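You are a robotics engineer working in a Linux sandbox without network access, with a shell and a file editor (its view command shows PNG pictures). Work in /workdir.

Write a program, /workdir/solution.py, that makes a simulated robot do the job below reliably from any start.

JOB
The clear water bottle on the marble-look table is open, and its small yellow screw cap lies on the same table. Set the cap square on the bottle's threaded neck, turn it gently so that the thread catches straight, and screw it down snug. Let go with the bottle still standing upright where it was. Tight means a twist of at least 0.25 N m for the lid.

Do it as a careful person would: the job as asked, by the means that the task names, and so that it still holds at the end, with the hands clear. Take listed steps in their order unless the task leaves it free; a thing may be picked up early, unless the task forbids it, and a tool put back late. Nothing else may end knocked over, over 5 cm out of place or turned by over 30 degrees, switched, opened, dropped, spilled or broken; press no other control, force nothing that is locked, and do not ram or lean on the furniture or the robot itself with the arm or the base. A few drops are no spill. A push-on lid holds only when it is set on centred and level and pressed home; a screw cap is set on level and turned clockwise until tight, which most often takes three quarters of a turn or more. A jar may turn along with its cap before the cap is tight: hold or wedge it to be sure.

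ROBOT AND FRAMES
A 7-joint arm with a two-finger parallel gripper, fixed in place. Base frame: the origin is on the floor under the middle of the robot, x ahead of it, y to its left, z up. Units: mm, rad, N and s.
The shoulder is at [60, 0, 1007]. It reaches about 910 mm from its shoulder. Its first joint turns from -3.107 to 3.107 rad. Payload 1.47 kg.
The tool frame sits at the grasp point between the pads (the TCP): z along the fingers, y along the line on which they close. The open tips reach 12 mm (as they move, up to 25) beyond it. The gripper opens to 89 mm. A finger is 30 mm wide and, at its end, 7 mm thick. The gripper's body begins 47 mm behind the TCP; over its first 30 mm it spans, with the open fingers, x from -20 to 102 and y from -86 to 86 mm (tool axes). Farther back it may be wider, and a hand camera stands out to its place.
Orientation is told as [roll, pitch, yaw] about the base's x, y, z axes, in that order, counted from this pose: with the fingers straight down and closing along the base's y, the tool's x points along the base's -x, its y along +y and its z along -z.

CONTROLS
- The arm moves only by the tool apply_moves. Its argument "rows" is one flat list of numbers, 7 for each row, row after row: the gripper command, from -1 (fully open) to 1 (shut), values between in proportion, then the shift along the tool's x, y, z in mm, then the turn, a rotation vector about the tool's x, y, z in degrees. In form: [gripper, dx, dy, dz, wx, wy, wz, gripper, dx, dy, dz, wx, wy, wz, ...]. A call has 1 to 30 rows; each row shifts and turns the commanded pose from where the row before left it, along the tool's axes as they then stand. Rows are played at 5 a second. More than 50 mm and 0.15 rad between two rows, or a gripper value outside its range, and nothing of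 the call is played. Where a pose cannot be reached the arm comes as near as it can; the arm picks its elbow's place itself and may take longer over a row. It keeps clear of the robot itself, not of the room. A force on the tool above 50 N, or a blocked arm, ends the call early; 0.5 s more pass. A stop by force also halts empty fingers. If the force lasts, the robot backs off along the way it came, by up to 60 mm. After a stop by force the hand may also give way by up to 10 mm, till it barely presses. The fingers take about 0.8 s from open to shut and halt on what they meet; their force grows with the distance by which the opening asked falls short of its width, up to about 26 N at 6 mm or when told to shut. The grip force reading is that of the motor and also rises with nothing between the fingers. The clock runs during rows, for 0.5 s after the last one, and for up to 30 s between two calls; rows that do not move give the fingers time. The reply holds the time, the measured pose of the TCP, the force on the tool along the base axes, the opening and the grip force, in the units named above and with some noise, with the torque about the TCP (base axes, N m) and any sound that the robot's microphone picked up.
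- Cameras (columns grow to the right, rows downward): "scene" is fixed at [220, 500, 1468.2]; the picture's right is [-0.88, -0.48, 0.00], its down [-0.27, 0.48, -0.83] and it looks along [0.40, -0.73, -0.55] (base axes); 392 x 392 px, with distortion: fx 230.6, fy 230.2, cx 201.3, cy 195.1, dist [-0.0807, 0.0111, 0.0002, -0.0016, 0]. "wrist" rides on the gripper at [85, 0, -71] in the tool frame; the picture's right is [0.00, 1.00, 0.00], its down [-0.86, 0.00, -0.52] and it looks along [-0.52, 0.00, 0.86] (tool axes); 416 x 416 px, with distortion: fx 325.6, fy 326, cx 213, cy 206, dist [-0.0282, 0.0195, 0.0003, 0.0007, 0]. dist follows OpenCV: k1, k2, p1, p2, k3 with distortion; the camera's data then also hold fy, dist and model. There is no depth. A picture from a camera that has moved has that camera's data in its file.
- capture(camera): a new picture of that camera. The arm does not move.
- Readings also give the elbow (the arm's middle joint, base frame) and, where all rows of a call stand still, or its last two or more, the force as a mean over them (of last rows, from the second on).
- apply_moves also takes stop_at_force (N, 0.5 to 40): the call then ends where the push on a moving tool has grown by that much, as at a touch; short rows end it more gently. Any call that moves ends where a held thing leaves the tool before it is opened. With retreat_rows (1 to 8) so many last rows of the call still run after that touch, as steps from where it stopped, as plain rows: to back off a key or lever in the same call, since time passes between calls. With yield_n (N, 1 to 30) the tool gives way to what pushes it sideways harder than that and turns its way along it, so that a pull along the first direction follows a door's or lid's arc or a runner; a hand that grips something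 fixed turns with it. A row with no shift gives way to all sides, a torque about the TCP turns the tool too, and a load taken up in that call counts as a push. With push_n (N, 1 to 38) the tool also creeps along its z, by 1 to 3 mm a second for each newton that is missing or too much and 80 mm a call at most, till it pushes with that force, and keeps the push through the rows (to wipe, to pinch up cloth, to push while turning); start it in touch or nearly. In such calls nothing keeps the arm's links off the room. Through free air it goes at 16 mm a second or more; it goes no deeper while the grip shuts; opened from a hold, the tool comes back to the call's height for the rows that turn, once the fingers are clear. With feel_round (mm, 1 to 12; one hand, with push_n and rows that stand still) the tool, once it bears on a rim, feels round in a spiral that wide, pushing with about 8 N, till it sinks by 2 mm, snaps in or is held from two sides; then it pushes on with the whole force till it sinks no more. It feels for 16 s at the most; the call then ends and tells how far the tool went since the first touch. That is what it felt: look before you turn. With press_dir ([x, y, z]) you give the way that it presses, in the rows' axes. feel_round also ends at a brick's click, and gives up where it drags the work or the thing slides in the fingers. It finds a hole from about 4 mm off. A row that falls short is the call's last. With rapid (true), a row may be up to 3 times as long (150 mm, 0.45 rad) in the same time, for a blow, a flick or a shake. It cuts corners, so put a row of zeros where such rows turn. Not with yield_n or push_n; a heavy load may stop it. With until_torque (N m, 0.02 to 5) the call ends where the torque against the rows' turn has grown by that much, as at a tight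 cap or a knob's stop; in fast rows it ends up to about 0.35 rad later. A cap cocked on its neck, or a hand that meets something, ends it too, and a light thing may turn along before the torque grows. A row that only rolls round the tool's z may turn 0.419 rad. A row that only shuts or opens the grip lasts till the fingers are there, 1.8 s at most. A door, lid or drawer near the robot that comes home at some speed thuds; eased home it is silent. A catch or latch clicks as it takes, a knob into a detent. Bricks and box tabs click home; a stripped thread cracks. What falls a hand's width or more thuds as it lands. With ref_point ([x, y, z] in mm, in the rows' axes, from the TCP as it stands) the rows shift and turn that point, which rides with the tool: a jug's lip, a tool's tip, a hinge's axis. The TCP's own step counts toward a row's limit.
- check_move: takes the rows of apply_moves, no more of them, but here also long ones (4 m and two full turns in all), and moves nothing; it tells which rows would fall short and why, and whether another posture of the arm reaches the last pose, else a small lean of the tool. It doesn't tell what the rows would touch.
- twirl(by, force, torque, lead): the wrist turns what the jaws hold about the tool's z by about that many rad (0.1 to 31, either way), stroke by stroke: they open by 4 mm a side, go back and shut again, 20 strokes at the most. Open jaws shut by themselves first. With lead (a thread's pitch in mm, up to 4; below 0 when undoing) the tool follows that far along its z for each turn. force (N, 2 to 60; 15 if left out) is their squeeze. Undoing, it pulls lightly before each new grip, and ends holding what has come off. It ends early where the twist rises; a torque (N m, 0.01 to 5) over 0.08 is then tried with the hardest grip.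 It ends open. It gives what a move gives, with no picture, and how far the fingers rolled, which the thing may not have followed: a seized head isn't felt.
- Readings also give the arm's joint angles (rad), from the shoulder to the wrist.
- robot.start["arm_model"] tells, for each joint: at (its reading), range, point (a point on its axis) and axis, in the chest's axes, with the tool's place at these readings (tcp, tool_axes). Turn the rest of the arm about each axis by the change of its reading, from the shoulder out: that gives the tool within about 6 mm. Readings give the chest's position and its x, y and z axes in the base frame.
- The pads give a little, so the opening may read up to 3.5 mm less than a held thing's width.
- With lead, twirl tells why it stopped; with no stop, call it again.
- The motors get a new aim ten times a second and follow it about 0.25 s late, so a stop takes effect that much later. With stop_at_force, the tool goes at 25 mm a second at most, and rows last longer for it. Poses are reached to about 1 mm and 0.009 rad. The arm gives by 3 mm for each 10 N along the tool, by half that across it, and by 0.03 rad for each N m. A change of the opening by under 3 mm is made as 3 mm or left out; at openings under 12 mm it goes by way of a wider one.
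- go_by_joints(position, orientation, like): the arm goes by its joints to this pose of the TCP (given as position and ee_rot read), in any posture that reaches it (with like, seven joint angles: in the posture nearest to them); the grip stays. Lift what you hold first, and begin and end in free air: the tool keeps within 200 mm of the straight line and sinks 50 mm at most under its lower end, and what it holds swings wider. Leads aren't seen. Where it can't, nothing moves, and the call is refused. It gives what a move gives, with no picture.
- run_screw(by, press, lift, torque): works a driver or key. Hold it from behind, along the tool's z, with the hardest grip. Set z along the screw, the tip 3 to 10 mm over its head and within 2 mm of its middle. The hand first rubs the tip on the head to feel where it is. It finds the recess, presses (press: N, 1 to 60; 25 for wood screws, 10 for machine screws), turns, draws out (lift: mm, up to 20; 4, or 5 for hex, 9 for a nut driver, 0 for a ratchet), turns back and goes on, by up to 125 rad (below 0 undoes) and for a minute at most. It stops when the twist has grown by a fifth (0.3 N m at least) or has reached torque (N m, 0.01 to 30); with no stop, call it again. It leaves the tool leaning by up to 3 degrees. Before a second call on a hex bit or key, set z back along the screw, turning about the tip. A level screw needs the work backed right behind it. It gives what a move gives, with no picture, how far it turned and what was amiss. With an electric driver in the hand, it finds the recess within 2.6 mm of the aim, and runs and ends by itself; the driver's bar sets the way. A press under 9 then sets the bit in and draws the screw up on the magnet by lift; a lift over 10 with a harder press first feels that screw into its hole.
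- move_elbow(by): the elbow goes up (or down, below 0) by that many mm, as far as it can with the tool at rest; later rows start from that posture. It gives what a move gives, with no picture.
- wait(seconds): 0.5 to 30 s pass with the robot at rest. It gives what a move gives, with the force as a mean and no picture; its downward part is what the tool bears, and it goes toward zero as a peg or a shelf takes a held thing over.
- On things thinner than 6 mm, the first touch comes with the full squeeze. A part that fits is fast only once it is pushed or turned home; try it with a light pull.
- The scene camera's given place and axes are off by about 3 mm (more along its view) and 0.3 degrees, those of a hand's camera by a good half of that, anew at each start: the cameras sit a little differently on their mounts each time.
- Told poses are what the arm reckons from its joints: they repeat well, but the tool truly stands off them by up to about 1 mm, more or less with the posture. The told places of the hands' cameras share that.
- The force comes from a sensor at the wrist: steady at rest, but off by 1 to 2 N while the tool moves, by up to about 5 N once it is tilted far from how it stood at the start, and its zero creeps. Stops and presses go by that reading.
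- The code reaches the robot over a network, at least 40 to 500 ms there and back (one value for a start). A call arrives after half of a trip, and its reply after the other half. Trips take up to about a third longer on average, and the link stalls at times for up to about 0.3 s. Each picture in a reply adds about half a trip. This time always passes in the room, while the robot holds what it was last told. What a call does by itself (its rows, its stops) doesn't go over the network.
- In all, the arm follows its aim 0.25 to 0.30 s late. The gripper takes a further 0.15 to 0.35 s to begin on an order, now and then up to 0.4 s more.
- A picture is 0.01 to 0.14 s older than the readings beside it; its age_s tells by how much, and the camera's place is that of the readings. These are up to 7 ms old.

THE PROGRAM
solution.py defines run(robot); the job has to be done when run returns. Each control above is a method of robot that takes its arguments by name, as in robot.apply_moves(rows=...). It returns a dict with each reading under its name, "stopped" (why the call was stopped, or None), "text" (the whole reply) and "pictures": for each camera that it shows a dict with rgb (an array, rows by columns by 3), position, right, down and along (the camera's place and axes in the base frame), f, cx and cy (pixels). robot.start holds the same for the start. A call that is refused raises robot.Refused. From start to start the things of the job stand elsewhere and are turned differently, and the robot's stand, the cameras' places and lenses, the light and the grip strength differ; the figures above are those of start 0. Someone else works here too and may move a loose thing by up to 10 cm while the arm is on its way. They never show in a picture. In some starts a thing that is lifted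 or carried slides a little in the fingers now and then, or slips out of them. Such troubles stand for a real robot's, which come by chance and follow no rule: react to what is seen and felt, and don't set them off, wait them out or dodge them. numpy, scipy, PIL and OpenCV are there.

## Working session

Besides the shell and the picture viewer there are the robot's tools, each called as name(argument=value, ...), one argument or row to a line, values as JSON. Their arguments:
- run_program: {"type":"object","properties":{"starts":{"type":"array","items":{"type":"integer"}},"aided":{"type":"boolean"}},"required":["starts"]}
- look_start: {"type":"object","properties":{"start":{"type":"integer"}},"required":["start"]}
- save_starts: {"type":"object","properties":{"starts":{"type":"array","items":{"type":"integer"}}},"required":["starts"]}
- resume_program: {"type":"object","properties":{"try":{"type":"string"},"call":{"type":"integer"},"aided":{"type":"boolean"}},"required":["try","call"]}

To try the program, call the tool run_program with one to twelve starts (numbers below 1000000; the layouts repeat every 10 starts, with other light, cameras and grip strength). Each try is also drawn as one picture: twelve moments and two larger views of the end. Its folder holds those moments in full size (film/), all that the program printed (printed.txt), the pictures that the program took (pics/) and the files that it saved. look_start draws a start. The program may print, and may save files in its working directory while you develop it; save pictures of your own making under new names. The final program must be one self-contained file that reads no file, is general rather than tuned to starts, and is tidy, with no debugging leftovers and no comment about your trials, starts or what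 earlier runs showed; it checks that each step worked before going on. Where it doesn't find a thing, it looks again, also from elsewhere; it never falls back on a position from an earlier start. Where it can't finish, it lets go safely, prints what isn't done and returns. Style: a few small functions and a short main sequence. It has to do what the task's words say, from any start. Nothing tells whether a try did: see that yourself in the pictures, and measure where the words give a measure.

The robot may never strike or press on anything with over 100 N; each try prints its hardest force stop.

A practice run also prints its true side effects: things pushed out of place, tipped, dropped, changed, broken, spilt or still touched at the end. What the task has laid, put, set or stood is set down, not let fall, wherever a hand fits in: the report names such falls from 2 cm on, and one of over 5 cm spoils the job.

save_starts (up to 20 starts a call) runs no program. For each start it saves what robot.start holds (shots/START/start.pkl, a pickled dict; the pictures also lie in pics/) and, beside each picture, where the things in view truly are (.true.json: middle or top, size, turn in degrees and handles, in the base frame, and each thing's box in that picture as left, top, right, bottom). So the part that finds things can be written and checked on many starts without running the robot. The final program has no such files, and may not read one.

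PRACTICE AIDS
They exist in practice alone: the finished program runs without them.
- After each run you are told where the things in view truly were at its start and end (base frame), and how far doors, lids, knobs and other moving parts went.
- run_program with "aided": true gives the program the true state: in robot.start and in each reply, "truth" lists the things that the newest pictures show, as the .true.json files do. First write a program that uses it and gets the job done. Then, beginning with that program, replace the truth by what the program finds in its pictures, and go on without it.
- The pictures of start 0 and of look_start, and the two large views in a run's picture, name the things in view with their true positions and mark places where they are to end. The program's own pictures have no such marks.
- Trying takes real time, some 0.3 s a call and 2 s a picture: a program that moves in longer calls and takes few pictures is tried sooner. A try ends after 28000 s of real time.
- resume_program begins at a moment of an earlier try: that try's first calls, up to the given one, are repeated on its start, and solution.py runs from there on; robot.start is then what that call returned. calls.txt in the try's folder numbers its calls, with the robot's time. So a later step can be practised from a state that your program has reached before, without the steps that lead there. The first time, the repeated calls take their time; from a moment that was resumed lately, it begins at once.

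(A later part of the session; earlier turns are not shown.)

```bash
cd /workdir; cat dev/trace.py; cat dev/mk.sh dev/tr.sh; dev/tr.sh 040_start61 200 | sed -n 1,200p
```

```text
# ---- development tracer ----
import pickle as _pickle, traceback as _tb
_out = []
_log = []
def _say(*a):
    _out.append(' '.join(str(x) for x in a))
def _fmt(v):
    if isinstance(v, np.ndarray): return str(np.round(v, 2).tolist())
    if isinstance(v, (float, np.floating)): return str(round(float(v), 3))
    if isinstance(v, (tuple, list)): return '(' + ', '.join(_fmt(x) for x in v) + ')'
    if isinstance(v, (int, str, bool, type(None))): return str(v)
    return '.'
class _Proxy:
    def __init__(s, robot):
        s._r = robot; s.start = robot.start; s.Refused = robot.Refused; s.n = 0; s.last = robot.start; s.truth = None
        _log.append(('start', robot.start, robot.start))
    def __getattr__(s, name):
        def call(**kw):
            s.n += 1
            try:
                r = getattr(s._r, name)(**kw)
            except s.Refused as e:
                _say(s.n, name, 'REFUSED', e); raise
            if 'position' in r: s.last = r
            _log.append((name, r, s.last))
            opts = {k: v for k, v in kw.items() if k not in ('rows', 'ref_point', 'position', 'orientation', 'like', 'camera')}
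            if 'position' in r:
                known = ('chest', 'elbow', 'joint', 'time', 'position', 'ee_rot', 'wrist_', 'grip', 'mean')
                extra = ' '.join(l for l in r['text'].split('\n') if not l.startswith(known))
                _say(' ', s.n, name[:5], len(kw.get('rows', [])) // 7, opts or '', 't', r['time'], r['position'], r['ee_rot'], 'j7', r['joint angles'][6], 'F', r['wrist_force'], 'T', r['wrist_torque'], 'w', r['grip_width'], r['gripper_force'], extra)
            else:
                _say(' ', s.n, name)
            t = [(t['name'][:5], t['centre'], t['yaw'], t['tilt']) for t in r.get('truth') or [] if t['name'] in ('lid', 'water bottle')]
            if t and t != s.truth: _say('        truth', t); s.truth = t
            return r
        return call
def _wrap(name):
    f = globals()[name]
    def g(*a, **k):
        if name not in _quiet: _say('>', name, _fmt(a))
        try: r = f(*a, **k)
        except Exception as e:
            _say('!', name, repr(e)); raise
        _say('<', name, _fmt(a) if name in _quiet else '', '=', _fmt(r)); return r
    globals()[name] = g
_quiet = ('find_table', 'find_cap', 'find_ring', 'find_edge', 'cap_facing')
for _n in _quiet + ('feel_top', 'set_down', 'carry', 'move_bottle', 'take_cap', 'measure_neck', 'set_cap_on', 'regrip', 'run_down', 'tighten', 'grasp_cap', 'put_cap_down', 'cap_bottle', 'leave_in_place'):
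    if _n in globals(): _wrap(_n)
_run = run
def run(robot):
    try:
        _run(_Proxy(robot))
    except Exception as e:
        _say(_tb.format_exc()); print('CRASH', repr(e))
    open('trace.txt', 'w').write('\n'.join(_out) + '\n')
    _pickle.dump(_log, open('log.pkl', 'wb'))
#!/bin/sh
cd /workdir/dev; cat core.py $1 trace.py > /workdir/solution.py
#!/bin/sh
grep -v "capture$" /workdir/runs/$1/trace.txt | grep -v "^< best" | sed 's/, /,/g; s/apply //' | cut -c1-${2:-210}
> cap_bottle (.,.)
  1 4  t 1.4 [351.1,-110.6,1300.3] [0.0,0.0,0.0] j7 2.365 F [-0.2,-0.1,0.2] T [0.01,-0.02,0.0] w 88.9 0.0 
        truth [('water',[662.0,392.0,986.0],-17.0,0)]
  2 4  t 2.9 [351.3,-110.4,1300.2] [0.0,0.0,0.002] j7 2.365 F [0.0,0.0,0.3] T [0.0,0.0,0.0] w 88.9 0.1 
  3 go_by 0  t 7.0 [197.2,354.2,1400.5] [-0.003,0.869,-1.948] j7 -0.012 F [0.2,-0.1,0.3] T [-0.03,0.02,0.03] w 88.9 0.1 
< find_table ((.)) = None
  5 go_by 0  t 8.6 [324.6,272.4,1400.3] [0.003,0.869,-2.339] j7 -0.014 F [0.0,-0.3,0.2] T [0.01,0.01,0.02] w 88.9 0.0 
< find_table ((.,.)) = None
  7 go_by 0  t 10.1 [410.2,147.7,1399.9] [-0.005,0.869,-2.74] j7 -0.012 F [-0.2,-0.1,0.1] T [0.01,0.0,0.01] w 88.9 0.1 
< find_table ((.,.,.)) = 875.104
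< find_cap (.,1078.404,0.6) = None
< find_cap (.,875.104) = None
< find_ring (.,[248.58,489.88,1073.1],360) = None
< find_cap (.,1078.404,0.6) = None
< find_cap (.,875.104) = [668.54,181.75,875.1]
< find_ring (.,[424.84,376.4,1073.1],360) = [658.84,396.4,1073.1]
< find_cap (.,1078.404,0.6) = None
< find_cap (.,875.104) = [669.61,182.38,875.1]
< find_ring (.,[541.9,205.46,1073.1],360) = [659.9,397.46,1073.1]
> move_bottle (.,.,[509.37,286.94,1073.1])
  9 21  t 16.8 [648.3,387.5,1209.1] [0.007,0.749,-2.559] j7 0.04 F [0.0,-0.3,0.1] T [0.04,-0.01,0.02] w 88.9 0.0 
        truth [('water',[662.0,392.0,986.0],-17.0,0),('lid',[672.0,177.0,886.0],-45.0,0)]
  10 4  t 18.6 [648.2,387.5,1209.0] [0.007,0.749,-2.559] j7 0.042 F [-0.2,-0.1,0.4] T [0.0,0.0,0.0] w 69.9 0.0 
  11 4 {'stop_at_force': 6} t 21.9 [646.8,388.3,1150.1] [-0.005,0.747,-2.557] j7 0.031 F [-0.2,-0.1,0.3] T [-0.01,-0.01,0.0] w 69.9 0.1 
< find_ring (.,[659.37,396.94,1073.1],40) = [661.37,394.94,1073.1]
  13 4 {'stop_at_force': 5} t 23.6 [648.9,387.1,1143.7] [0.002,0.756,-2.56] j7 0.044 F [0.0,-0.2,0.4] T [0.01,0.03,0.02] w 69.9 0.1 
  14 20 {'stop_at_force': 5} t 28.2 [648.4,387.0,1088.4] [0.005,0.747,-2.559] j7 0.059 F [0.1,0.0,0.4] T [-0.02,0.05,0.01] w 69.9 0.1 
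  15 4  t 30.3 [648.4,387.0,1088.5] [0.005,0.749,-2.559] j7 0.059 F [0.2,-0.1,0.2] T [-0.01,0.03,0.02] w 38.0 0.1 
  16 4  t 32.4 [648.6,386.8,1088.6] [0.004,0.749,-2.559] j7 0.058 F [0.3,-0.3,0.3] T [0.03,0.05,0.01] w 27.0 28.1 
        truth [('water',[661.0,393.0,987.0],-17.0,1),('lid',[672.0,177.0,886.0],-45.0,0)]
> carry (.,.,[-152.1,-107.84,0.0])
  17 8  t 34.6 [648.7,386.3,1100.3] [0.0,0.751,-2.562] j7 0.051 F [-0.2,0.0,-3.7] T [-0.05,0.07,-0.01] w 27.0 27.5 
        truth [('water',[662.0,393.0,999.0],-17.0,1),('lid',[672.0,177.0,886.0],-45.0,0)]
  18 25 {'stop_at_force': 2.5} t 42.9 [495.9,278.4,1100.8] [0.0,0.747,-2.571] j7 -0.075 F [0.0,-0.1,-3.7] T [-0.02,0.08,0.0] w 27.0 27.5 
        truth [('water',[509.0,285.0,999.0],-18.0,1),('lid',[672.0,177.0,886.0],-45.0,0)]
> set_down (.,.)
  19 27 {'stop_at_force': 3} t 46.5 [495.4,278.2,1088.5] [-0.002,0.749,-2.572] j7 -0.079 F [0.1,0.1,-1.7] T [0.03,0.08,0.0] w 26.2 27.9 stopped in row 15: the force on the tool changed by as much as w
        truth [('water',[508.0,285.0,987.0],-18.0,1),('lid',[672.0,177.0,886.0],-45.0,0)]
  20 4  t 48.5 [495.9,278.3,1088.3] [-0.004,0.749,-2.574] j7 -0.08 F [0.2,-0.4,0.3] T [0.03,0.03,0.05] w 69.9 0.1 
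        truth [('water',[509.0,285.0,986.0],-18.0,0),('lid',[672.0,177.0,886.0],-45.0,0)]
  21 7  t 50.6 [495.7,278.2,1158.2] [-0.004,0.749,-2.574] j7 -0.066 F [0.1,-0.4,0.2] T [0.03,0.02,0.03] w 69.9 0.0 
< set_down  = None
< carry  = None
< move_bottle  = None
> take_cap (.,.)
  22 11  t 53.5 [668.5,181.2,1158.9] [0.002,0.209,-2.855] j7 0.009 F [-0.1,-0.1,0.1] T [0.01,-0.02,0.0] w 69.9 0.0 
< find_cap (.,875.104) = [667.79,179.84,875.1]
< cap_facing (.,[667.79,179.84,875.1]) = [0.0,0.0,1.0]
> grasp_cap (.,.,[0.0,0.0,1.0],-0.4)
  24 5  t 55.3 [667.8,180.1,1158.3] [-0.082,0.19,3.025] j7 0.391 F [-0.1,0.1,-0.1] T [-0.02,-0.02,0.0] w 69.9 0.0 
  25 4  t 57.2 [667.8,180.2,1158.2] [-0.082,0.19,3.025] j7 0.391 F [0.1,0.2,0.0] T [-0.03,0.0,0.0] w 54.7 0.0 
  26 10 {'stop_at_force': 6} t 64.6 [668.1,179.8,995.4] [0.0,0.005,3.032] j7 0.393 F [0.1,0.1,0.1] T [-0.01,0.01,0.0] w 54.7 0.0 
< find_cap (.,875.104) = [667.12,179.95,875.1]
  28 5 {'stop_at_force': 6} t 68.0 [666.4,179.0,934.1] [0.003,-0.004,3.032] j7 0.393 F [0.2,0.1,0.2] T [-0.02,0.03,0.01] w 54.7 0.1 
< find_cap (.,875.104) = [668.17,179.6,875.1]
  30 6 {'stop_at_force': 5} t 70.1 [668.5,180.1,912.1] [0.002,-0.002,3.032] j7 0.393 F [0.1,0.1,0.0] T [-0.01,0.01,0.0] w 54.7 0.2 
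  31 29 {'stop_at_force': 3} t 73.1 [668.8,179.9,901.9] [0.002,-0.002,3.032] j7 0.393 F [-0.3,-0.1,0.9] T [0.04,-0.02,0.02] w 54.7 0.2 stopped in row 12: the force on the tool changed by as much as wa
  32 3  t 74.3 [668.5,179.9,905.9] [-0.005,0.002,3.032] j7 0.389 F [0.0,0.1,-0.1] T [-0.01,-0.01,0.01] w 54.7 0.0 
  33 4  t 76.2 [668.5,179.9,905.9] [-0.005,0.002,3.032] j7 0.389 F [-0.1,0.1,-0.2] T [0.0,-0.03,0.0] w 38.0 0.0 
  34 4  t 78.5 [668.5,179.9,905.9] [-0.005,0.002,3.032] j7 0.389 F [-0.2,0.2,0.0] T [-0.02,-0.03,0.0] w 31.5 27.7 
        truth [('water',[509.0,285.0,986.0],-18.0,0),('lid',[672.0,180.0,887.0],-45.0,0)]
< grasp_cap  = None
< take_cap  = None
> measure_neck (.,.)
  35 23  t 83.9 [668.4,180.5,1163.2] [-0.082,0.199,3.023] j7 0.396 F [-0.2,0.1,-0.1] T [0.0,-0.04,0.0] w 31.5 28.0 
        truth [('water',[509.0,285.0,986.0],-18.0,0),('lid',[676.0,181.0,1145.0],-46.0,12)]
  36 11  t 86.7 [509.4,287.6,1163.2] [0.003,0.0,-3.014] j7 0.461 F [0.0,0.1,0.1] T [0.0,0.0,0.0] w 31.5 28.0 
        truth [('water',[509.0,285.0,986.0],-18.0,0),('lid',[513.0,288.0,1144.0],-31.0,1)]
< find_ring (.,[509.37,286.94,1077.9],40) = [509.37,286.94,1077.9]
< find_edge (.,[509.37,286.94,1077.9],14.8,5,0.6) = [507.77,287.44,1077.9]
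  38 30  t 93.6 [507.7,287.8,1162.8] [0.002,0.002,0.128] j7 -2.62 F [-0.1,0.0,0.0] T [0.01,-0.03,0.01] w 31.5 28.1 
        truth [('water',[509.0,285.0,986.0],-18.0,0),('lid',[504.0,287.0,1143.0],149.0,1)]
< find_ring (.,[507.77,287.44,1077.9],40) = [507.77,283.44,1077.9]
< find_edge (.,[507.77,283.44,1077.9],14.8,5,0.6) = [508.17,282.64,1077.9]
< measure_neck  = [0.2,-2.4,0.0]
> set_cap_on (.,.,[0.2,-2.4,0.0])
  40 8 {'stop_at_force': 5} t 96.1 [512.9,284.4,1129.2] [-0.004,-0.002,0.117] j7 -2.625 F [0.1,0.1,0.0] T [-0.01,0.02,0.0] w 31.5 27.8 
        truth [('water',[509.0,285.0,986.0],-18.0,0),('lid',[510.0,284.0,1110.0],148.0,0)]
  41 6 {'push_n': 4} t 97.9 [512.8,284.7,1118.7] [-0.004,-0.002,0.119] j7 -2.627 F [-0.1,0.1,0.0] T [-0.01,-0.02,0.01] w 31.5 28.2 
        truth [('water',[509.0,285.0,986.0],-18.0,0),('lid',[510.0,284.0,1099.0],148.0,0)]
  42 6 {'push_n': 4} t 99.8 [512.5,284.9,1112.5] [-0.005,-0.002,0.119] j7 -2.627 F [-0.1,0.1,4.9] T [-0.08,0.1,0.02] w 31.5 27.2 
        truth [('water',[510.0,284.0,987.0],-18.0,0),('lid',[509.0,284.0,1093.0],148.0,0)]
  43 6 {'push_n': 4} t 101.9 [512.7,284.8,1112.5] [-0.008,0.0,0.119] j7 -2.625 F [-0.3,-0.2,4.1] T [-0.18,0.09,0.03] w 31.5 27.6 
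        truth [('water',[510.0,284.0,987.0],-18.0,0),('lid',[510.0,284.0,1093.0],148.0,0)]
< find_edge (.,[512.7,284.8,1092.9],14.5,12,5.0) = [504.0,281.3,1092.9]
< find_edge (.,[508.17,282.64,1077.9],14.8,5,0.6) = [508.17,281.64,1077.9]
  45 4  t 103.5 [513.6,284.8,1119.2] [0.009,-0.006,0.119] j7 -2.634 F [0.0,-0.2,0.2] T [0.04,-0.01,0.01] w 31.5 28.3 
        truth [('water',[511.0,293.0,987.0],-18.0,0),('lid',[510.0,285.0,1100.0],148.0,2)]
  46 2  t 104.6 [513.4,284.9,1121.1] [0.004,0.002,0.119] j7 -2.63 F [0.1,-0.1,-0.1] T [0.03,0.01,0.0] w 31.5 27.9 
        truth [('water',[511.0,292.0,986.0],-18.0,0),('lid',[510.0,284.0,1102.0],148.0,1)]
  47 2  t 105.7 [516.5,285.3,1121.3] [-0.003,-0.007,0.118] j7 -2.627 F [0.0,0.1,-0.1] T [0.0,0.0,0.0] w 31.5 28.3 
        truth [('water',[511.0,292.0,986.0],-18.0,0),('lid',[513.0,285.0,1102.0],148.0,1)]
  48 6 {'push_n': 4} t 107.5 [516.9,285.4,1119.0] [-0.002,-0.007,0.118] j7 -2.628 F [0.1,-0.2,3.3] T [0.01,0.07,0.01] w 31.5 27.9 
        truth [('water',[511.0,292.0,986.0],-18.0,0),('lid',[514.0,285.0,1100.0],148.0,1)]
  49 6 {'push_n': 4} t 109.4 [516.9,285.5,1119.0] [-0.002,-0.007,0.118] j7 -2.628 F [0.0,-0.2,4.8] T [0.0,0.08,0.01] w 31.5 27.5 
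< find_edge (.,[516.9,285.5,1092.9],14.5,12,5.0) = [512.3,282.9,1092.9]
< find_edge (.,[508.17,281.64,1077.9],14.8,5,0.6) = [509.37,287.64,1077.9]
  51 4  t 111.1 [516.8,285.3,1124.7] [0.004,0.0,0.119] j7 -2.628 F [0.0,-0.2,0.1] T [0.04,0.0,0.0] w 31.5 27.8 
        truth [('water',[511.0,292.0,986.0],-18.0,0),('lid',[514.0,284.0,1105.0],148.0,1)]
  52 3  t 112.3 [516.2,285.4,1128.3] [-0.003,-0.005,0.118] j7 -2.625 F [0.0,0.0,-0.2] T [0.01,0.0,0.0] w 31.5 27.9 
        truth [('water',[511.0,292.0,986.0],-18.0,0),('lid',[513.0,285.0,1109.0],148.0,1)]
  53 2  t 113.4 [514.3,289.5,1128.0] [0.003,0.002,0.128] j7 -2.627 F [0.0,-0.1,-0.1] T [0.02,-0.02,0.0] w 31.5 28.1 
        truth [('water',[511.0,292.0,986.0],-18.0,0),('lid',[511.0,289.0,1109.0],148.0,1)]
  54 6 {'push_n': 4} t 115.3 [514.4,289.6,1118.6] [0.005,-0.002,0.128] j7 -2.628 F [0.0,0.1,2.8] T [0.02,0.01,0.01] w 31.5 28.2 
        truth [('water',[511.0,292.0,986.0],-18.0,0),('lid',[511.0,289.0,1099.0],148.0,1)]
  55 6 {'push_n': 4} t 117.1 [514.4,289.6,1118.6] [0.005,0.0,0.128] j7 -2.628 F [-0.1,0.0,3.2] T [0.02,0.03,0.01] w 31.5 27.9 
< find_edge (.,[514.4,289.6,1092.9],14.5,12,5.0) = [509.4,287.1,1092.9]
< find_edge (.,[509.37,287.64,1077.9],14.8,5,0.6) = [509.57,289.64,1077.9]
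  57 4  t 118.8 [515.0,290.3,1125.5] [0.003,0.0,0.128] j7 -2.627 F [-0.2,0.1,0.0] T [0.0,-0.03,-0.01] w 31.5 28.0 
        truth [('water',[511.0,292.0,986.0],-18.0,0),('lid',[512.0,290.0,1106.0],148.0,1)]
  58 2  t 119.8 [514.0,290.8,1125.4] [-0.004,-0.005,0.127] j7 -2.621 F [0.0,0.1,0.2] T [0.0,-0.01,0.0] w 31.5 27.7 
        truth [('water',[511.0,292.0,986.0],-18.0,0),('lid',[511.0,290.0,1106.0],148.0,1)]
  59 6 {'push_n': 4} t 121.7 [514.1,290.8,1119.0] [0.0,-0.009,0.128] j7 -2.623 F [-0.1,0.1,4.2] T [0.0,0.06,0.01] w 31.5 28.2 
        truth [('water',[511.0,292.0,986.0],-18.0,0),('lid',[511.0,290.0,1099.0],148.0,1)]
  60 6 {'push_n': 4} t 123.6 [514.2,290.8,1119.0] [-0.002,-0.007,0.128] j7 -2.623 F [-0.1,0.1,2.8] T [0.01,0.05,0.01] w 31.5 27.5 
< find_edge (.,[514.2,290.8,1092.9],14.5,12,5.0) = [509.7,288.3,1092.9]
< find_edge (.,[509.57,289.64,1077.9],14.8,5,0.6) = [509.77,289.83,1077.9]
  62 4  t 125.4 [514.3,290.9,1125.0] [0.003,0.001,0.127] j7 -2.623 F [-0.2,0.2,-0.1] T [-0.02,-0.04,0.01] w 31.5 28.0 
        truth [('water',[511.0,292.0,986.0],-18.0,0),('lid',[511.0,290.0,1106.0],148.0,1)]
  63 2  t 126.5 [513.9,290.9,1127.9] [-0.003,-0.005,0.127] j7 -2.62 F [0.1,0.1,0.1] T [-0.01,0.0,0.0] w 31.5 27.9 
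        truth [('water',[511.0,292.0,986.0],-18.0,0),('lid',[511.0,290.0,1108.0],148.0,1)]
  64 2  t 127.6 [514.2,293.1,1127.9] [0.003,0.002,0.127] j7 -2.618 F [-0.1,0.1,0.2] T [-0.01,-0.02,0.0] w 31.5 27.9 
        truth [('water',[511.0,292.0,986.0],-18.0,0),('lid',[511.0,293.0,1108.0],148.0,1)]
  65 6 {'push_n': 4} t 129.4 [514.9,292.9,1117.0] [0.003,0.0,0.126] j7 -2.621 F [0.1,0.2,0.2] T [-0.02,0.02,0.01] w 31.5 28.1 
        truth [('water',[511.0,292.0,986.0],-18.0,0),('lid',[512.0,292.0,1098.0],148.0,1)]
  66 6 {'push_n': 4} t 131.3 [514.7,292.5,1112.5] [-0.003,0.0,0.127] j7 -2.62 F [-0.2,-0.2,4.7] T [-0.26,0.03,0.04] w 31.5 28.1 
        truth [('water',[511.0,293.0,987.0],-18.0,1),('lid',[511.0,292.0,1093.0],148.0,1)]
  67 6 {'push_n': 4} t 133.2 [514.6,292.5,1112.5] [-0.007,-0.003,0.127] j7 -2.618 F [0.0,-0.8,4.8] T [-0.34,-0.03,0.02] w 31.5 28.3 
        truth [('water',[511.0,293.0,987.0],-19.0,1),('lid',[512.0,292.0,1093.0],147.0,1)]
< set_cap_on  = None
> run_down (.,.)
> feel_top (.,.,2.7)
  68 4  t 135.5 [514.6,292.4,1112.5] [-0.011,-0.004,0.128] j7 -2.616 F [0.0,-0.1,0.1] T [0.03,-0.01,0.0] w 43.7 0.2 
        truth [('water',[511.0,295.0,986.0],-19.0,0),('lid',[511.0,295.0,1093.0],147.0,0)]
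  69 6  t 137.4 [515.1,292.9,1133.3] [0.01,0.005,0.128] j7 -2.621 F [0.1,0.0,0.1] T [0.01,0.01,0.0] w 43.7 0.1 
  70 2  t 138.4 [515.0,292.4,1135.3] [0.005,0.0,0.127] j7 -2.62 F [0.3,-0.1,-0.1] T [0.02,0.05,0.0] w 43.7 0.0 
  71 2  t 139.5 [510.2,292.5,1136.1] [-0.002,0.007,0.136] j7 -2.623 F [0.3,-0.1,0.2] T [0.02,0.04,0.01] w 43.7 0.1 
  72 4  t 141.6 [510.1,292.5,1135.9] [-0.002,0.007,0.136] j7 -2.623 F [0.4,0.0,0.3] T [0.01,0.05,0.01] w 0.0 20.7 
  73 6 {'push_n': 5} t 143.5 [509.6,292.4,1123.5] [-0.002,0.005,0.136] j7 -2.627 F [0.0,0.0,2.1] T [0.01,0.0,0.01] w 0.0 21.9 
  74 6 {'push_n': 5} t 145.3 [509.6,292.4,1123.4] [0.0,0.004,0.136] j7 -2.627 F [0.2,0.2,4.2] T [0.0,-0.02,0.01] w 0.0 21.9 
< feel_top  = 7.3
> regrip (.,.,7.3)
  75 4  t 146.8 [509.6,292.6,1126.8] [-0.007,0.0,0.136] j7 -2.623 F [0.0,0.0,0.0] T [0.0,-0.01,0.01] w 0.0 20.5 
  76 2  t 147.9 [509.5,292.7,1129.5] [0.005,0.0,0.136] j7 -2.627 F [0.3,0.2,0.4] T [-0.03,0.03,0.0] w 0.0 20.4 
  77 4  t 149.9 [509.6,292.7,1129.4] [0.005,0.0,0.136] j7 -2.627 F [0.2,0.0,0.3] T [0.0,0.02,0.0] w 44.5 0.1 
  78 2  t 151.0 [509.9,291.3,1129.5] [0.005,0.0,0.136] j7 -2.63 F [0.0,0.1,0.1] T [-0.02,0.01,0.0] w 44.5 0.0 
  79 7 {'stop_at_force': 5} t 153.1 [509.0,293.2,1112.6] [-0.007,0.0,0.136] j7 -2.623 F [0.0,-0.1,0.3] T [0.02,-0.01,0.01] w 44.5 0.1 
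  80 4  t 154.9 [509.0,293.2,1112.5] [-0.007,0.0,0.136] j7 -2.623 F [-0.1,0.1,0.2] T [0.0,-0.02,0.01] w 38.4 0.1 
  81 4  t 156.8 [509.0,293.3,1112.6] [-0.007,0.0,0.136] j7 -2.623 F [-0.1,0.5,0.3] T [-0.01,-0.02,0.01] w 31.5 27.7 
        truth [('water',[511.0,294.0,987.0],-19.0,0),('lid',[511.0,293.0,1093.0],147.0,0)]
< regrip  = None
  82 4 {'push_n': 6} t 158.2 [508.7,293.0,1112.6] [-0.003,-0.003,0.136] j7 -2.627 F [-0.5,-0.3,6.9] T [-0.31,0.05,0.04] w 31.5 27.6 
        truth [('water',[511.0,294.0,987.0],-19.0,0),('lid',[511.0,293.0,1093.0],147.0,1)]
  83 6 {'push_n': 6,'until_torque': 0.07} t 160.3 [509.2,293.5,1112.3] [0.001,-0.003,-0.662] j7 -1.841 F [-0.5,0.3,6.6] T [-0.05,0.08,0.04] w 31.5 27.7 
        truth [('water',[512.0,293.0,987.0],-25.0,1),('lid',[511.0,292.0,1093.0],102.0,1)]
  84 4 {'push_n': 14} t 161.9 [509.6,294.2,1112.0] [0.003,-0.005,-0.663] j7 -1.84 F [0.6,0.5,14.2] T [-0.15,0.14,0.02] w 31.5 28.2 
        truth [('water',[513.0,293.0,987.0],-25.0,1),('lid',[511.0,292.0,1093.0],101.0,1)]
  85 24 {'push_n': 14,'until_torque': 0.07} t 167.8 [510.1,291.9,1110.1] [-0.01,-0.002,1.928] j7 1.799 F [0.9,-1.2,13.5] T [-0.12,0.13,0.08] w 31.5 28.2 
        truth [('water',[511.0,293.0,987.0],-31.0,1),('lid',[510.0,294.0,1091.0],-110.0,1)]
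  86 4 {'push_n': 1} t 169.2 [510.7,292.8,1110.1] [0.0,0.0,1.927] j7 1.803 F [1.4,0.1,1.9] T [0.03,-0.3,-0.03] w 31.5 27.7 
        truth [('water',[511.0,294.0,987.0],-31.0,1),('lid',[510.0,295.0,1091.0],-110.0,1)]
> feel_top (.,.,0.4)
  87 4  t 171.1 [509.8,292.7,1109.1] [0.012,-0.002,1.927] j7 1.801 F [0.1,0.1,0.3] T [0.0,0.0,0.0] w 43.7 0.1 
        truth [('water',[510.0,293.0,986.0],-32.0,0),('lid',[510.0,293.0,1090.0],-110.0,0)]
  88 7  t 173.2 [509.6,292.7,1135.2] [0.0,0.0,1.927] j7 1.803 F [0.2,0.0,0.3] T [0.01,0.03,0.0] w 43.7 0.0 
  89 21  t 178.1 [510.3,293.0,1135.6] [0.002,0.002,-2.168] j7 -0.351 F [0.1,-0.1,0.1] T [0.03,0.01,0.0] w 43.7 0.1 
  90 4  t 180.3 [510.3,293.0,1135.7] [0.002,0.002,-2.168] j7 -0.349 F [0.0,-0.1,-0.1] T [0.02,-0.01,0.01] w 0.0 22.1 
  91 6 {'push_n': 5} t 182.2 [511.0,292.5,1122.1] [0.002,0.002,-2.17] j7 -0.353 F [0.0,0.3,0.2] T [-0.03,0.0,0.01] w 0.0 22.7 
  92 6 {'push_n': 5} t 184.1 [510.5,293.1,1120.7] [0.004,0.005,-2.168] j7 -0.353 F [-0.5,-0.6,5.8] T [-0.03,0.02,0.0] w 0.0 21.4 
  93 6 {'push_n': 5} t 185.9 [510.5,293.1,1120.7] [0.004,0.003,-2.169] j7 -0.353 F [-0.3,-0.5,4.7] T [-0.01,0.0,0.0] w 0.0 21.5 
< feel_top  = 10.0
< run_down  = None
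> tighten (.)
  94 4 {'push_n': 20} t 187.4 [510.5,293.0,1120.4] [0.004,0.011,-2.17] j7 -0.353 F [-1.0,-1.0,19.0] T [-0.15,0.11,0.01] w 0.0 22.3 
  95 4 {'push_n': 38} t 188.9 [510.3,293.0,1120.2] [0.012,0.012,-2.169] j7 -0.351 F [-1.0,-1.1,36.8] T [-0.24,0.18,0.02] w 0.0 22.0 
  96 4 {'push_n': 38} t 190.3 [510.5,292.9,1120.2] [0.0,0.008,-2.169] j7 -0.354 F [0.4,0.5,38.5] T [-0.18,0.1,0.0] w 0.0 21.9 
  97 5 {'push_n': 38} t 192.0 [510.3,292.9,1120.2] [-0.001,0.007,-2.309] j7 -0.216 F [0.3,0.3,38.5] T [-0.15,0.11,0.26] w 0.0 22.1 
        truth [('water',[510.0,293.0,986.0],-32.0,0),('lid',[510.0,293.0,1090.0],-118.0,0)]
  98 4 {'push_n': 38} t 193.5 [510.5,293.0,1120.2] [-0.003,0.002,-2.313] j7 -0.211 F [-0.3,-0.1,38.2] T [-0.04,0.04,0.23] w 0.0 22.5 
  99 5 {'push_n': 38} t 195.1 [510.6,292.7,1120.2] [-0.002,0.004,-2.459] j7 -0.068 F [0.4,-0.9,38.2] T [-0.09,0.07,0.31] w 0.0 21.9 
        truth [('water',[510.0,293.0,986.0],-32.0,0),('lid',[510.0,293.0,1090.0],-123.0,0)]
  100 4 {'push_n': 15} t 196.6 [511.3,293.1,1120.6] [-0.005,-0.019,-2.466] j7 -0.058 F [-0.1,0.5,15.8] T [0.09,-0.17,0.05] w 0.0 21.0 
        truth [('water',[510.0,293.0,986.0],-33.0,0),('lid',[510.0,293.0,1090.0],-123.0,0)]
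  101 4 {'push_n': 5} t 198.0 [510.6,292.7,1120.7] [0.003,-0.012,-2.468] j7 -0.054 F [0.9,1.1,5.4] T [0.04,-0.08,-0.01] w 0.0 21.5 
        truth [('water',[510.0,292.0,987.0],-33.0,0),('lid',[510.0,292.0,1090.0],-123.0,0)]
  102 4 {'push_n': 1} t 199.5 [511.0,292.9,1120.8] [-0.006,-0.012,-2.468] j7 -0.058 F [0.1,0.7,3.0] T [0.0,-0.06,0.01] w 0.0 22.1 
        truth [('water',[510.0,293.0,986.0],-33.0,0),('lid',[510.0,293.0,1090.0],-123.0,0)]
< tighten  = None
< cap_bottle  = None
> leave_in_place (.,.)
  103 9  t 202.0 [510.2,292.9,1298.9] [0.039,0.326,-2.463] j7 -0.059 F [0.0,0.0,0.2] T [0.0,0.0,0.0] w 0.0 23.3 
  104 4  t 204.5 [510.2,292.9,1298.9] [0.039,0.326,-2.463] j7 -0.059 F [0.0,0.0,0.3] T [0.01,0.0,0.0] w 88.9 0.1 
  105 go_by 0  t 206.3 [196.8,354.1,1400.2] [0.002,0.867,-1.941] j7 -0.014 F [0.2,0.0,0.6] T [-0.05,0.02,0.03] w 88.9 0.1 
  107 go_by 0  t 208.0 [325.2,272.0,1400.1] [-0.006,0.867,-2.344] j7 -0.014 F [0.2,0.0,0.4] T [-0.03,0.04,0.02] w 88.9 0.1 
  109 go_by 0  t 210.3 [410.3,148.2,1399.6] [0.006,0.871,-2.737] j7 -0.005 F [0.3,-0.1,0.3] T [0.01,0.04,0.02] w 88.9 0.2 
< find_cap (.,1083.2,0.6) = None
< find_cap (.,879.9) = None
< find_ring (.,[248.08,489.21,1077.9],360) = None
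< find_cap (.,1083.2,0.6) = [505.16,295.73,1083.2]
< find_cap (.,879.9) = None
```

```bash
cd /workdir; cat dev/rel.py dev/stat.py dev/lib.py; python dev/rel.py runs/040_*; python dev/stat.py runs/040_*; ls runs | tail -20; ls runs/040_start53
```

```text
import pickle,glob,numpy as np,os,sys
for d in sys.argv[1:]:
    if not os.path.exists(d+'/log.pkl'): continue
    l=pickle.load(open(d+'/log.pkl','rb'))
    out=[]; b0=None
    for n,r,last in l:
        T={t['name']:t for t in r.get('truth') or []}
        if 'lid' in T and 'water bottle' in T:
            c,b=T['lid'],T['water bottle']
            if b0 is None and abs(c['centre'][2]-1093)<=1 and np.hypot(*np.subtract(c['centre'],b['centre'])[:2])<3: b0=b['yaw']; r0=c['yaw']-b['yaw']
            if b0 is not None:
                v=(int((r0-(c['yaw']-b['yaw'])+20)%360-20),int((b0-b['yaw']+180)%360-180))
                if not out or max(abs(v[0]-out[-1][0]),abs(v[1]-out[-1][1]))>1: out.append(v)
    print(d[5:],out)
import sys,re,pickle,numpy as np,glob
for d in sys.argv[1:]:
    if not glob.glob(d+'/log.pkl'): print(d,'NO LOG'); continue
    t=open(d+'/trace.txt').read()
    l=pickle.load(open(d+'/log.pkl','rb'))
    felt=re.findall(r'< feel_top\s+= ([-\d.]+)',t)
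    tq=re.findall(r" 5 \{'push_n': 38\}.*? T \[.*?, .*?, (.*?)\]",t)
    att=[len(re.findall(r'14\.5, 12',x)) for x in re.findall(r'> set_cap_on(.*?)[<!] set_cap_on',t,re.S)]
    tr=[r.get('truth') for _,r,_ in l if r.get('truth')]
    b=[x for T in tr for x in T if x['name']=='water bottle']; c=[x for T in tr for x in T if x['name']=='lid']
    extra=''
    if b and c: extra='bottle moved %.0f spin %.0f maxtilt %d lid %s'%(np.linalg.norm(np.subtract(b[0]['centre'],b[-1]['centre'])),(b[-1]['yaw']-b[0]['yaw']+180)%360-180,max(x['tilt'] for x in b),c[-1]['centre'])
    print(d.split('/')[-1],'t',l[-1][2]['time'],'att',att,'felt',felt,'T',tq,extra,'|',open(d+'/printed.txt').read().strip().replace('\n',' / '))
import pickle,numpy as np,cv2,glob
from PIL import Image
def log(run): return pickle.load(open(run+'/log.pkl','rb'))
def pics(run): return [r['pictures']['wrist'] for t,r,s in log(run) if r.get('pictures') and 'wrist' in r['pictures']]
def sheet(ims,cols,name='dev/z.png'):
    ims=list(ims)
    while len(ims)%cols: ims.append(np.zeros_like(ims[0]))
    Image.fromarray(np.vstack([np.hstack(ims[k:k+cols]) for k in range(0,len(ims),cols)])).save(name)
def lab(im,t):
    im=np.ascontiguousarray(im).copy(); cv2.putText(im,str(t),(5,20),0,0.6,(255,0,0),2); return im
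040_start45 [(0, 0), (42, 4), (246, 6), (254, 6), (256, 9), (257, 11)]
040_start47 [(0, 0), (44, 2), (246, 5), (254, 5), (257, 7), (257, 3)]
040_start52 [(0, 0), (42, 3), (242, 14), (250, 14), (257, 15)]
040_start53 [(0, 0), (44, 1), (245, 11), (253, 11), (257, 15), (258, 22), (259, 29), (259, 37), (259, 44)]
040_start54 [(0, 0), (44, 1), (245, 6), (253, 6), (258, 7)]
040_start55 [(0, 0), (45, 1), (245, 0), (254, 0), (257, 4)]
040_start56 [(0, 0), (43, 3), (245, 9), (253, 9), (256, 14)]
040_start57 [(0, 0), (43, 2), (246, 0), (254, 1), (258, 4), (257, 2)]
040_start58 [(0, 0), (46, 0), (244, 12), (252, 12), (257, 15), (257, 13)]
040_start59 [(0, 0), (45, 1), (245, 12), (254, 12), (257, 14), (255, 15)]
040_start60 [(0, 0), (40, 4), (246, 7), (254, 7), (258, 9)]
040_start61 [(0, 0), (39, 7), (245, 13), (252, 14), (257, 14)]
040_start45 t 233.4 att [1] felt ['7.4', '10.2'] T ['0.26', '0.29', '0.31'] bottle moved 0 spin -9 maxtilt 1 lid [575.0, 494.0, 1090.0] | 
040_start47 t 261.7 att [1] felt ['7.3', '10.0'] T ['0.25', '0.29'] bottle moved 1 spin -12 maxtilt 1 lid [560.0, 481.0, 1090.0] | 
040_start52 t 176.0 att [1] felt ['7.8', '10.5'] T ['0.2', '0.32'] bottle moved 3 spin -16 maxtilt 1 lid [403.0, 225.0, 1090.0] | 
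040_start53 t 177.4 att [1] felt ['7.3', '9.8'] T ['0.25', '0.24', '0.26', '0.27', '0.26', '0.28'] bottle moved 2 spin -44 maxtilt 0 lid [540.0, 267.0, 1090.0] | 
040_start54 t 152.9 att [1] felt ['6.9', '10.1'] T ['0.22', '0.31'] bottle moved 3 spin -7 maxtilt 0 lid [483.0, 368.0, 1090.0] | 
040_start55 t 246.4 att [1] felt ['7.3', '9.9'] T ['0.18', '0.33'] bottle moved 1 spin -4 maxtilt 0 lid [574.0, 494.0, 1090.0] | 
040_start56 t 145.8 att [1] felt ['7.0', '10.0'] T ['0.25', '0.28'] bottle moved 2 spin -14 maxtilt 1 lid [341.0, 409.0, 1090.0] | 
040_start57 t 246.0 att [1] felt ['7.3', '9.9'] T ['0.25', '0.29'] bottle moved 2 spin -5 maxtilt 1 lid [561.0, 483.0, 1090.0] | 
040_start58 t 221.3 att [1] felt ['7.4', '10.0'] T ['0.23', '0.33'] bottle moved 1 spin -18 maxtilt 1 lid [514.0, 373.0, 1090.0] | 
040_start59 t 149.8 att [1] felt ['7.1', '10.0'] T ['0.25', '0.28'] bottle moved 1 spin -15 maxtilt 0 lid [335.0, 221.0, 1090.0] | 
040_start60 t 161.4 att [1] felt ['7.5', '10.0'] T ['0.25', '0.31'] bottle moved 2 spin -10 maxtilt 1 lid [471.0, 229.0, 1090.0] | 
040_start61 t 261.3 att [4] felt ['7.3', '10.0'] T ['0.26', '0.31'] bottle moved 4 spin -15 maxtilt 1 lid [662.0, 396.0, 1090.0] | 
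035_start48
035_start49
035_start50
035_start51
036_start43
037_start47
038_start47
039_start45
040_start45
040_start47
040_start52
040_start53
040_start54
040_start55
040_start56
040_start57
040_start58
040_start59
040_start60
040_start61
calls.txt
film
film.png
log.pkl
pics
printed.txt
solution.py
trace.txt
```

```bash
cd /workdir; dev/tr.sh 040_start53 200 | sed -n '/> tighten/,/< tighten/p'; cat runs/040_start53/printed.txt; tail -5 runs/040_start53/calls.txt
```

```text
> tighten (.)
  62 4 {'push_n': 20} t 138.7 [542.3,268.6,1121.0] [0.007,0.012,-2.236] j7 -0.354 F [-0.5,-0.8,19.2] T [-0.13,0.11,0.0] w 0.0 15.1 
  63 4 {'push_n': 38} t 140.3 [542.3,268.6,1120.8] [0.006,0.012,-2.236] j7 -0.354 F [0.0,-0.5,37.2] T [-0.23,0.14,0.0] w 0.0 15.5 
  64 4 {'push_n': 38} t 141.9 [542.5,268.7,1120.8] [0.003,0.007,-2.236] j7 -0.354 F [0.0,-0.7,37.7] T [-0.12,0.09,0.0] w 0.0 15.2 
  65 5 {'push_n': 38} t 143.8 [542.8,268.8,1120.7] [0.002,0.003,-2.375] j7 -0.216 F [-1.0,-1.0,37.4] T [-0.09,0.07,0.25] w 0.0 14.6 
        truth [('water',[543.0,267.0,986.0],157.0,0),('lid',[543.0,267.0,1090.0],-112.0,0)]
  66 4 {'push_n': 38} t 145.4 [542.7,268.7,1120.7] [0.002,0.005,-2.377] j7 -0.215 F [1.7,0.7,37.1] T [-0.08,0.01,0.22] w 0.0 15.2 
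  67 5 {'push_n': 38} t 147.4 [542.5,268.2,1120.5] [-0.002,0.002,-2.524] j7 -0.073 F [-0.6,-1.2,36.6] T [-0.07,0.0,0.24] w 0.0 15.2 
        truth [('water',[542.0,266.0,986.0],153.0,0),('lid',[542.0,266.0,1090.0],-120.0,0)]
  68 4 {'push_n': 38} t 149.0 [542.4,268.1,1120.5] [-0.002,0.006,-2.526] j7 -0.073 F [1.5,0.2,38.6] T [-0.06,-0.01,0.21] w 0.0 14.9 
  69 5 {'push_n': 38} t 150.8 [542.1,267.9,1120.5] [-0.004,-0.002,-2.674] j7 0.072 F [-1.5,-1.2,37.0] T [0.0,-0.03,0.26] w 0.0 15.2 
        truth [('water',[542.0,266.0,986.0],146.0,0),('lid',[542.0,266.0,1090.0],-128.0,0)]
  70 4 {'push_n': 38} t 152.4 [541.9,268.0,1120.5] [0.002,0.005,-2.676] j7 0.077 F [1.8,0.9,37.0] T [-0.08,0.02,0.22] w 0.0 15.3 
  71 5 {'push_n': 38} t 154.3 [541.3,267.2,1120.4] [0.003,0.005,-2.826] j7 0.225 F [-0.7,-1.0,37.4] T [-0.08,0.15,0.27] w 0.0 15.0 
        truth [('water',[541.0,266.0,986.0],139.0,0),('lid',[541.0,266.0,1090.0],-136.0,0)]
  72 4 {'push_n': 38} t 155.9 [541.4,267.1,1120.4] [0.002,0.003,-2.827] j7 0.225 F [1.7,0.3,38.2] T [-0.05,0.07,0.24] w 0.0 15.3 
  73 5 {'push_n': 38} t 157.8 [541.0,267.7,1120.4] [-0.003,-0.002,-2.972] j7 0.367 F [0.7,0.7,37.8] T [0.0,-0.01,0.26] w 0.0 15.3 
        truth [('water',[540.0,266.0,986.0],131.0,0),('lid',[540.0,266.0,1090.0],-144.0,0)]
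  74 4 {'push_n': 38} t 159.4 [541.2,268.0,1120.5] [0.002,-0.002,-2.974] j7 0.37 F [-2.1,-1.0,37.1] T [-0.02,-0.02,0.2] w 0.0 15.0 
  75 5 {'push_n': 38} t 161.2 [541.3,268.0,1120.5] [-0.002,0.002,-3.123] j7 0.515 F [1.1,1.3,36.3] T [0.01,0.05,0.28] w 0.0 15.2 
        truth [('water',[540.0,267.0,986.0],124.0,0),('lid',[540.0,267.0,1090.0],-151.0,0)]
  76 4 {'push_n': 15} t 162.8 [541.7,268.4,1120.8] [0.009,-0.014,-3.128] j7 0.522 F [0.2,1.6,16.1] T [-0.01,-0.15,0.1] w 0.0 15.0 
  77 4 {'push_n': 5} t 164.4 [542.0,268.6,1121.2] [0.01,-0.014,-3.136] j7 0.531 F [-0.4,0.2,5.7] T [-0.03,-0.05,0.01] w 0.0 15.5 
        truth [('water',[541.0,267.0,987.0],124.0,0),('lid',[541.0,267.0,1090.0],-151.0,0)]
  78 4 {'push_n': 1} t 166.0 [542.2,268.2,1121.2] [0.002,-0.01,-3.136] j7 0.527 F [-0.5,0.3,2.5] T [-0.02,-0.02,-0.01] w 0.0 15.2 
        truth [('water',[541.0,267.0,987.0],124.0,0),('lid',[541.0,266.0,1090.0],-151.0,0)]
< tighten  = None
82 173.7 s capture
83 175.4 s go_by_joints
84 175.6 s capture
85 177.4 s go_by_joints
86 177.6 s capture
```

```bash
cd /workdir; cat dev/x3.py; python dev/stat.py runs/0[23]*_start* 2>/dev/null | awk '{print}' | cut -c1-220 | sort -t t -k4 | head -80
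```

```text
def run(robot):
    hand, scene = Hand(robot), Scene()
    hand.grip = 1.0
    scene.table, scene.table_felt = 880.3, True
    scene.bottle = np.array([511.9, 283.73, 1078.3])
    set_cap_on(hand, scene, np.array([0.5, -0.5, 0]))
    run_down(hand, scene)
    tighten(hand)
    hand.rise(1200); hand.open(80); hand.look()
runs/029_start29 NO LOG
022_start0 t 100.2 att [] felt [] T [] bottle moved 5 spin -76 maxtilt 1 lid [467.0, 225.0, 1090.0] | 
021_start5 t 105.3 att [1] felt ['6.9'] T [] bottle moved 181 spin 0 maxtilt 0 lid [447.0, 366.0, 1093.0] | CRASH Trouble('the hand was stopped on its way')
021_start1 t 110.0 att [1] felt ['7.2'] T [] bottle moved 184 spin 4 maxtilt 1 lid [504.0, 298.0, 1093.0] | CRASH Trouble('the hand was stopped on its way')
023_start4 t 112.5 att [] felt [] T [] bottle moved 9 spin -43 maxtilt 2 lid [486.0, 358.0, 1090.0] | 
024_start0 t 117.5 att [] felt [] T [] bottle moved 3 spin -13 maxtilt 3 lid [472.0, 228.0, 1090.0] | 
021_start4 t 119.1 att [2] felt ['7.0', '9.5'] T [] bottle moved 2 spin -61 maxtilt 0 lid [482.0, 364.0, 1090.0] | CRASH Trouble('the hand was stopped on its way')
021_start9 t 120.6 att [1] felt ['7.3', '10.0'] T [] bottle moved 5 spin -45 maxtilt 1 lid [342.0, 221.0, 1090.0] | 
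021_start0 t 121.4 att [1] felt ['7.2', '9.9'] T [] bottle moved 4 spin -46 maxtilt 1 lid [472.0, 227.0, 1090.0] | 
025_start9 t 125.5 att [] felt [] T [] bottle moved 1 spin -30 maxtilt 0 lid [339.0, 223.0, 1090.0] | 
029_start20 t 129.1 att [1] felt ['7.3', '9.7'] T [] bottle moved 2 spin -20 maxtilt 1 lid [471.0, 230.0, 1090.0] | True True True
029_start22 t 130.7 att [1] felt ['6.9', '9.8'] T [] bottle moved 0 spin -30 maxtilt 0 lid [401.0, 223.0, 1090.0] | True True True
028_start0 t 130.7 att [1] felt ['7.1', '9.8'] T [] bottle moved 4 spin -27 maxtilt 0 lid [471.0, 225.0, 1090.0] | True True True
028_start9 t 131.9 att [1] felt ['7.3', '10.0'] T [] bottle moved 0 spin -12 maxtilt 0 lid [337.0, 221.0, 1090.0] | True True True
033_start39 t 136.8 att [1] felt ['7.1', '10.2'] T [] bottle moved 1 spin -14 maxtilt 1 lid [338.0, 220.0, 1090.0] | 
029_start26 t 141.1 att [2] felt ['7.3', '9.9'] T [] bottle moved 1 spin -6 maxtilt 0 lid [339.0, 409.0, 1090.0] | True True True
028_start3 t 141.2 att [1] felt ['7.3', '10.0'] T [] bottle moved 2 spin -22 maxtilt 0 lid [541.0, 266.0, 1090.0] | True True True
026_start4 t 143.6 att [] felt [] T [] bottle moved 3 spin -37 maxtilt 0 lid [479.0, 363.0, 1090.0] | 
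033_start32 t 144.9 att [2] felt ['7.1', '9.7'] T [] bottle moved 2 spin -18 maxtilt 1 lid [401.0, 221.0, 1090.0] | 
035_start40 t 147.6 att [1] felt ['7.1', '9.8'] T [] bottle moved 2 spin -13 maxtilt 1 lid [471.0, 229.0, 1090.0] | 
035_start44 t 149.1 att [1] felt ['7.1', '9.9'] T [] bottle moved 1 spin -13 maxtilt 1 lid [482.0, 367.0, 1090.0] | 
029_start30 t 153.2 att [1] felt ['7.3', '9.9'] T [] bottle moved 2 spin -28 maxtilt 0 lid [469.0, 227.0, 1090.0] | True True True
021_start6 t 154.2 att [4] felt ['6.8', '9.7'] T [] bottle moved 1 spin -40 maxtilt 0 lid [340.0, 409.0, 1090.0] | 
035_start49 t 154.3 att [1] felt ['7.3', '9.9'] T [] bottle moved 1 spin -13 maxtilt 1 lid [338.0, 221.0, 1090.0] | 
028_start6 t 155.1 att [1] felt ['7.2', '9.9'] T [] bottle moved 3 spin -22 maxtilt 1 lid [342.0, 411.0, 1090.0] | True True True
029_start23 t 156.7 att [1] felt ['7.2', '9.9'] T [] bottle moved 2 spin -6 maxtilt 0 lid [541.0, 266.0, 1090.0] | True True True
033_start36 t 157.7 att [2] felt ['7.1', '9.8'] T [] bottle moved 3 spin -12 maxtilt 0 lid [342.0, 410.0, 1090.0] | 
033_start29 t 159.0 att [1] felt ['7.3', '10.1'] T [] bottle moved 1 spin -9 maxtilt 1 lid [336.0, 220.0, 1090.0] | 
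029_start24 t 159.7 att [2] felt ['7.4', '10.1'] T [] bottle moved 2 spin -40 maxtilt 0 lid [481.0, 368.0, 1090.0] | True True True
027_start6 t 160.2 att [] felt [] T [] bottle moved 2 spin -38 maxtilt 0 lid [339.0, 409.0, 1090.0] | 
028_start2 t 161.6 att [1] felt ['7.4', '10.1'] T [] bottle moved 2 spin -20 maxtilt 0 lid [403.0, 222.0, 1090.0] | True True True
033_start33 t 162.1 att [1] felt ['6.8', '9.4'] T [] bottle moved 1 spin -15 maxtilt 1 lid [541.0, 269.0, 1090.0] | 
033_start34 t 166.4 att [4] felt ['6.7', '9.7'] T [] bottle moved 1 spin -7 maxtilt 0 lid [480.0, 365.0, 1090.0] | 
035_start42 t 170.4 att [1] felt ['6.9', '9.7'] T [] bottle moved 3 spin -25 maxtilt 1 lid [403.0, 225.0, 1090.0] | 
035_start50 t 177.4 att [1] felt ['6.8', '9.6'] T [] bottle moved 3 spin -8 maxtilt 0 lid [472.0, 229.0, 1090.0] | 
036_start43 t 180.8 att [] felt [] T [] bottle moved 1 spin -73 maxtilt 0 lid [541.0, 267.0, 1090.0] | 
034_start31 t 185.8 att [1] felt ['7.2', '9.7'] T [] bottle moved 0 spin -15 maxtilt 0 lid [513.0, 283.0, 1090.0] | 
035_start46 t 186.7 att [2] felt ['6.9', '9.4'] T [] bottle moved 1 spin -20 maxtilt 0 lid [340.0, 410.0, 1090.0] | 
028_start4 t 197.2 att [0, 1] felt ['7.1', '10.0'] T [] bottle moved 3 spin -25 maxtilt 1 lid [484.0, 366.0, 1090.0] | Looking again: the cap slipped out / True True True
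020_start3 t 207.0 att [] felt [] T [] bottle moved 5 spin -78 maxtilt 1 lid [546.0, 267.0, 1090.0] | 
029_start28 t 208.9 att [1] felt ['7.0', '9.6'] T [] bottle moved 1 spin -35 maxtilt 1 lid [516.0, 373.0, 1090.0] | True True True
033_start4 t 209.9 att [2] felt ['6.7', '9.5'] T [] bottle moved 1 spin -3 maxtilt 0 lid [482.0, 366.0, 1090.0] | Trouble: the cap slipped out
029_start27 t 211.3 att [1] felt ['7.2', '9.6'] T [] bottle moved 5 spin -19 maxtilt 1 lid [564.0, 480.0, 1090.0] | True True True
028_start5 t 215.3 att [1] felt ['6.6', '9.5'] T [] bottle moved 6 spin -10 maxtilt 1 lid [581.0, 495.0, 1090.0] | True True True
033_start38 t 220.8 att [1] felt ['7.1', '9.8'] T [] bottle moved 1 spin -16 maxtilt 1 lid [514.0, 373.0, 1090.0] | 
033_start35 t 227.2 att [1] felt ['6.9', '9.8'] T [] bottle moved 1 spin -5 maxtilt 1 lid [576.0, 495.0, 1090.0] | 
035_start43 t 230.1 att [1] felt ['7.0', '10.0', '10.0'] T [] bottle moved 2 spin -71 maxtilt 3 lid [541.0, 266.0, 1090.0] | Trouble: the cap is not tight
028_start1 t 234.9 att [2] felt ['6.8', '9.6'] T [] bottle moved 1 spin -31 maxtilt 0 lid [662.0, 391.0, 1090.0] | True True True
028_start8 t 239.1 att [2] felt ['7.1', '9.7'] T [] bottle moved 1 spin -67 maxtilt 1 lid [514.0, 374.0, 1090.0] | True True True
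035_start48 t 240.9 att [1] felt ['6.8', '9.7'] T [] bottle moved 0 spin -38 maxtilt 1 lid [515.0, 374.0, 1090.0] | 
035_start51 t 248.3 att [2] felt ['7.3', '9.6'] T [] bottle moved 1 spin -25 maxtilt 1 lid [661.0, 391.0, 1090.0] | 
029_start31 t 253.5 att [2] felt ['7.1', '10.1'] T [] bottle moved 2 spin -30 maxtilt 1 lid [664.0, 393.0, 1090.0] | Looking again: the hand was stopped on its way / True True True
029_start25 t 255.3 att [2] felt ['6.9', '9.7'] T [] bottle moved 1 spin -65 maxtilt 4 lid [574.0, 495.0, 1090.0] | Looking again: the hand was stopped on its way / True True True
028_start7 t 258.7 att [3] felt ['6.9', '9.9'] T [] bottle moved 4 spin -18 maxtilt 1 lid [556.0, 479.0, 1090.0] | True True True
035_start41 t 263.2 att [1] felt ['7.0', '9.9'] T [] bottle moved 3 spin -41 maxtilt 1 lid [662.0, 395.0, 1090.0] | 
033_start25 t 271.6 att [1] felt ['7.0', '9.9'] T [] bottle moved 1 spin -17 maxtilt 1 lid [576.0, 495.0, 1090.0] | Trouble: the cap slipped out
029_start21 t 275.5 att [1] felt ['6.8', '9.6'] T [] bottle moved 10 spin -66 maxtilt 1 lid [655.0, 385.0, 1090.0] | Looking again: the table was not felt / True True True
033_start37 t 293.8 att [2] felt ['7.1', '9.8'] T [] bottle moved 1 spin -25 maxtilt 1 lid [560.0, 483.0, 1090.0] | 
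039_start45 t 297.7 att [1] felt ['7.2', '10.1'] T ['0.23', '0.3'] bottle moved 1 spin -13 maxtilt 1 lid [446.0, 373.0, 1090.0] | Trouble: the hand was stopped on its way
035_start45 t 336.5 att [] felt [] T [] bottle moved 2 spin 1 maxtilt 1 lid [680.0, 247.0, 896.0] | Trouble: the cap slipped out / Trouble: the fingers missed / Trouble: the cap is no longer where it was / Trouble: the c
030_start25 t 34.1 att [] felt [] T [] bottle moved 28 spin 1 maxtilt 1 lid [672.0, 248.0, 886.0] | 
031_start31 t 37.0 att [] felt [] T [] bottle moved 34 spin 3 maxtilt 1 lid [672.0, 177.0, 886.0] | 
035_start47 t 662.7 att [6, 6] felt [] T [] bottle moved 1 spin -10 maxtilt 2 lid [412.0, 183.0, 886.0] | Trouble: what was carried slipped or met something / Trouble: what was carried slipped or met something / Trouble:
037_start47 t 727.8 att [] felt [] T [] bottle moved 0 spin 0 maxtilt 0 lid [666.0, 247.0, 886.0] | Trouble: a thing is no longer where it was / Trouble: a thing is no longer where it was / Trouble: the hand was stopped 
038_start47 t 807.8 att [1] felt ['7.2', '10.0'] T ['0.24', '0.26', '0.31'] bottle moved 3 spin -10 maxtilt 0 lid [441.0, 367.0, 1090.0] | Trouble: the hand was stopped on its way
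033_start31 t 819.4 att [1, 6, 6, 6, 6, 6] felt ['0.5', '0.4', '0.4', '0.6', '0.5'] T [] bottle moved 2 spin 5 maxtilt 3 lid [464.0, 285.0, 886.0] | Trouble: the cap is not on the neck / Trouble: the cap is no longer whe
032_start9 t 945.1 att [] felt [] T [] bottle moved 0 spin 0 maxtilt 0 lid [601.0, 177.0, 886.0] | 
```

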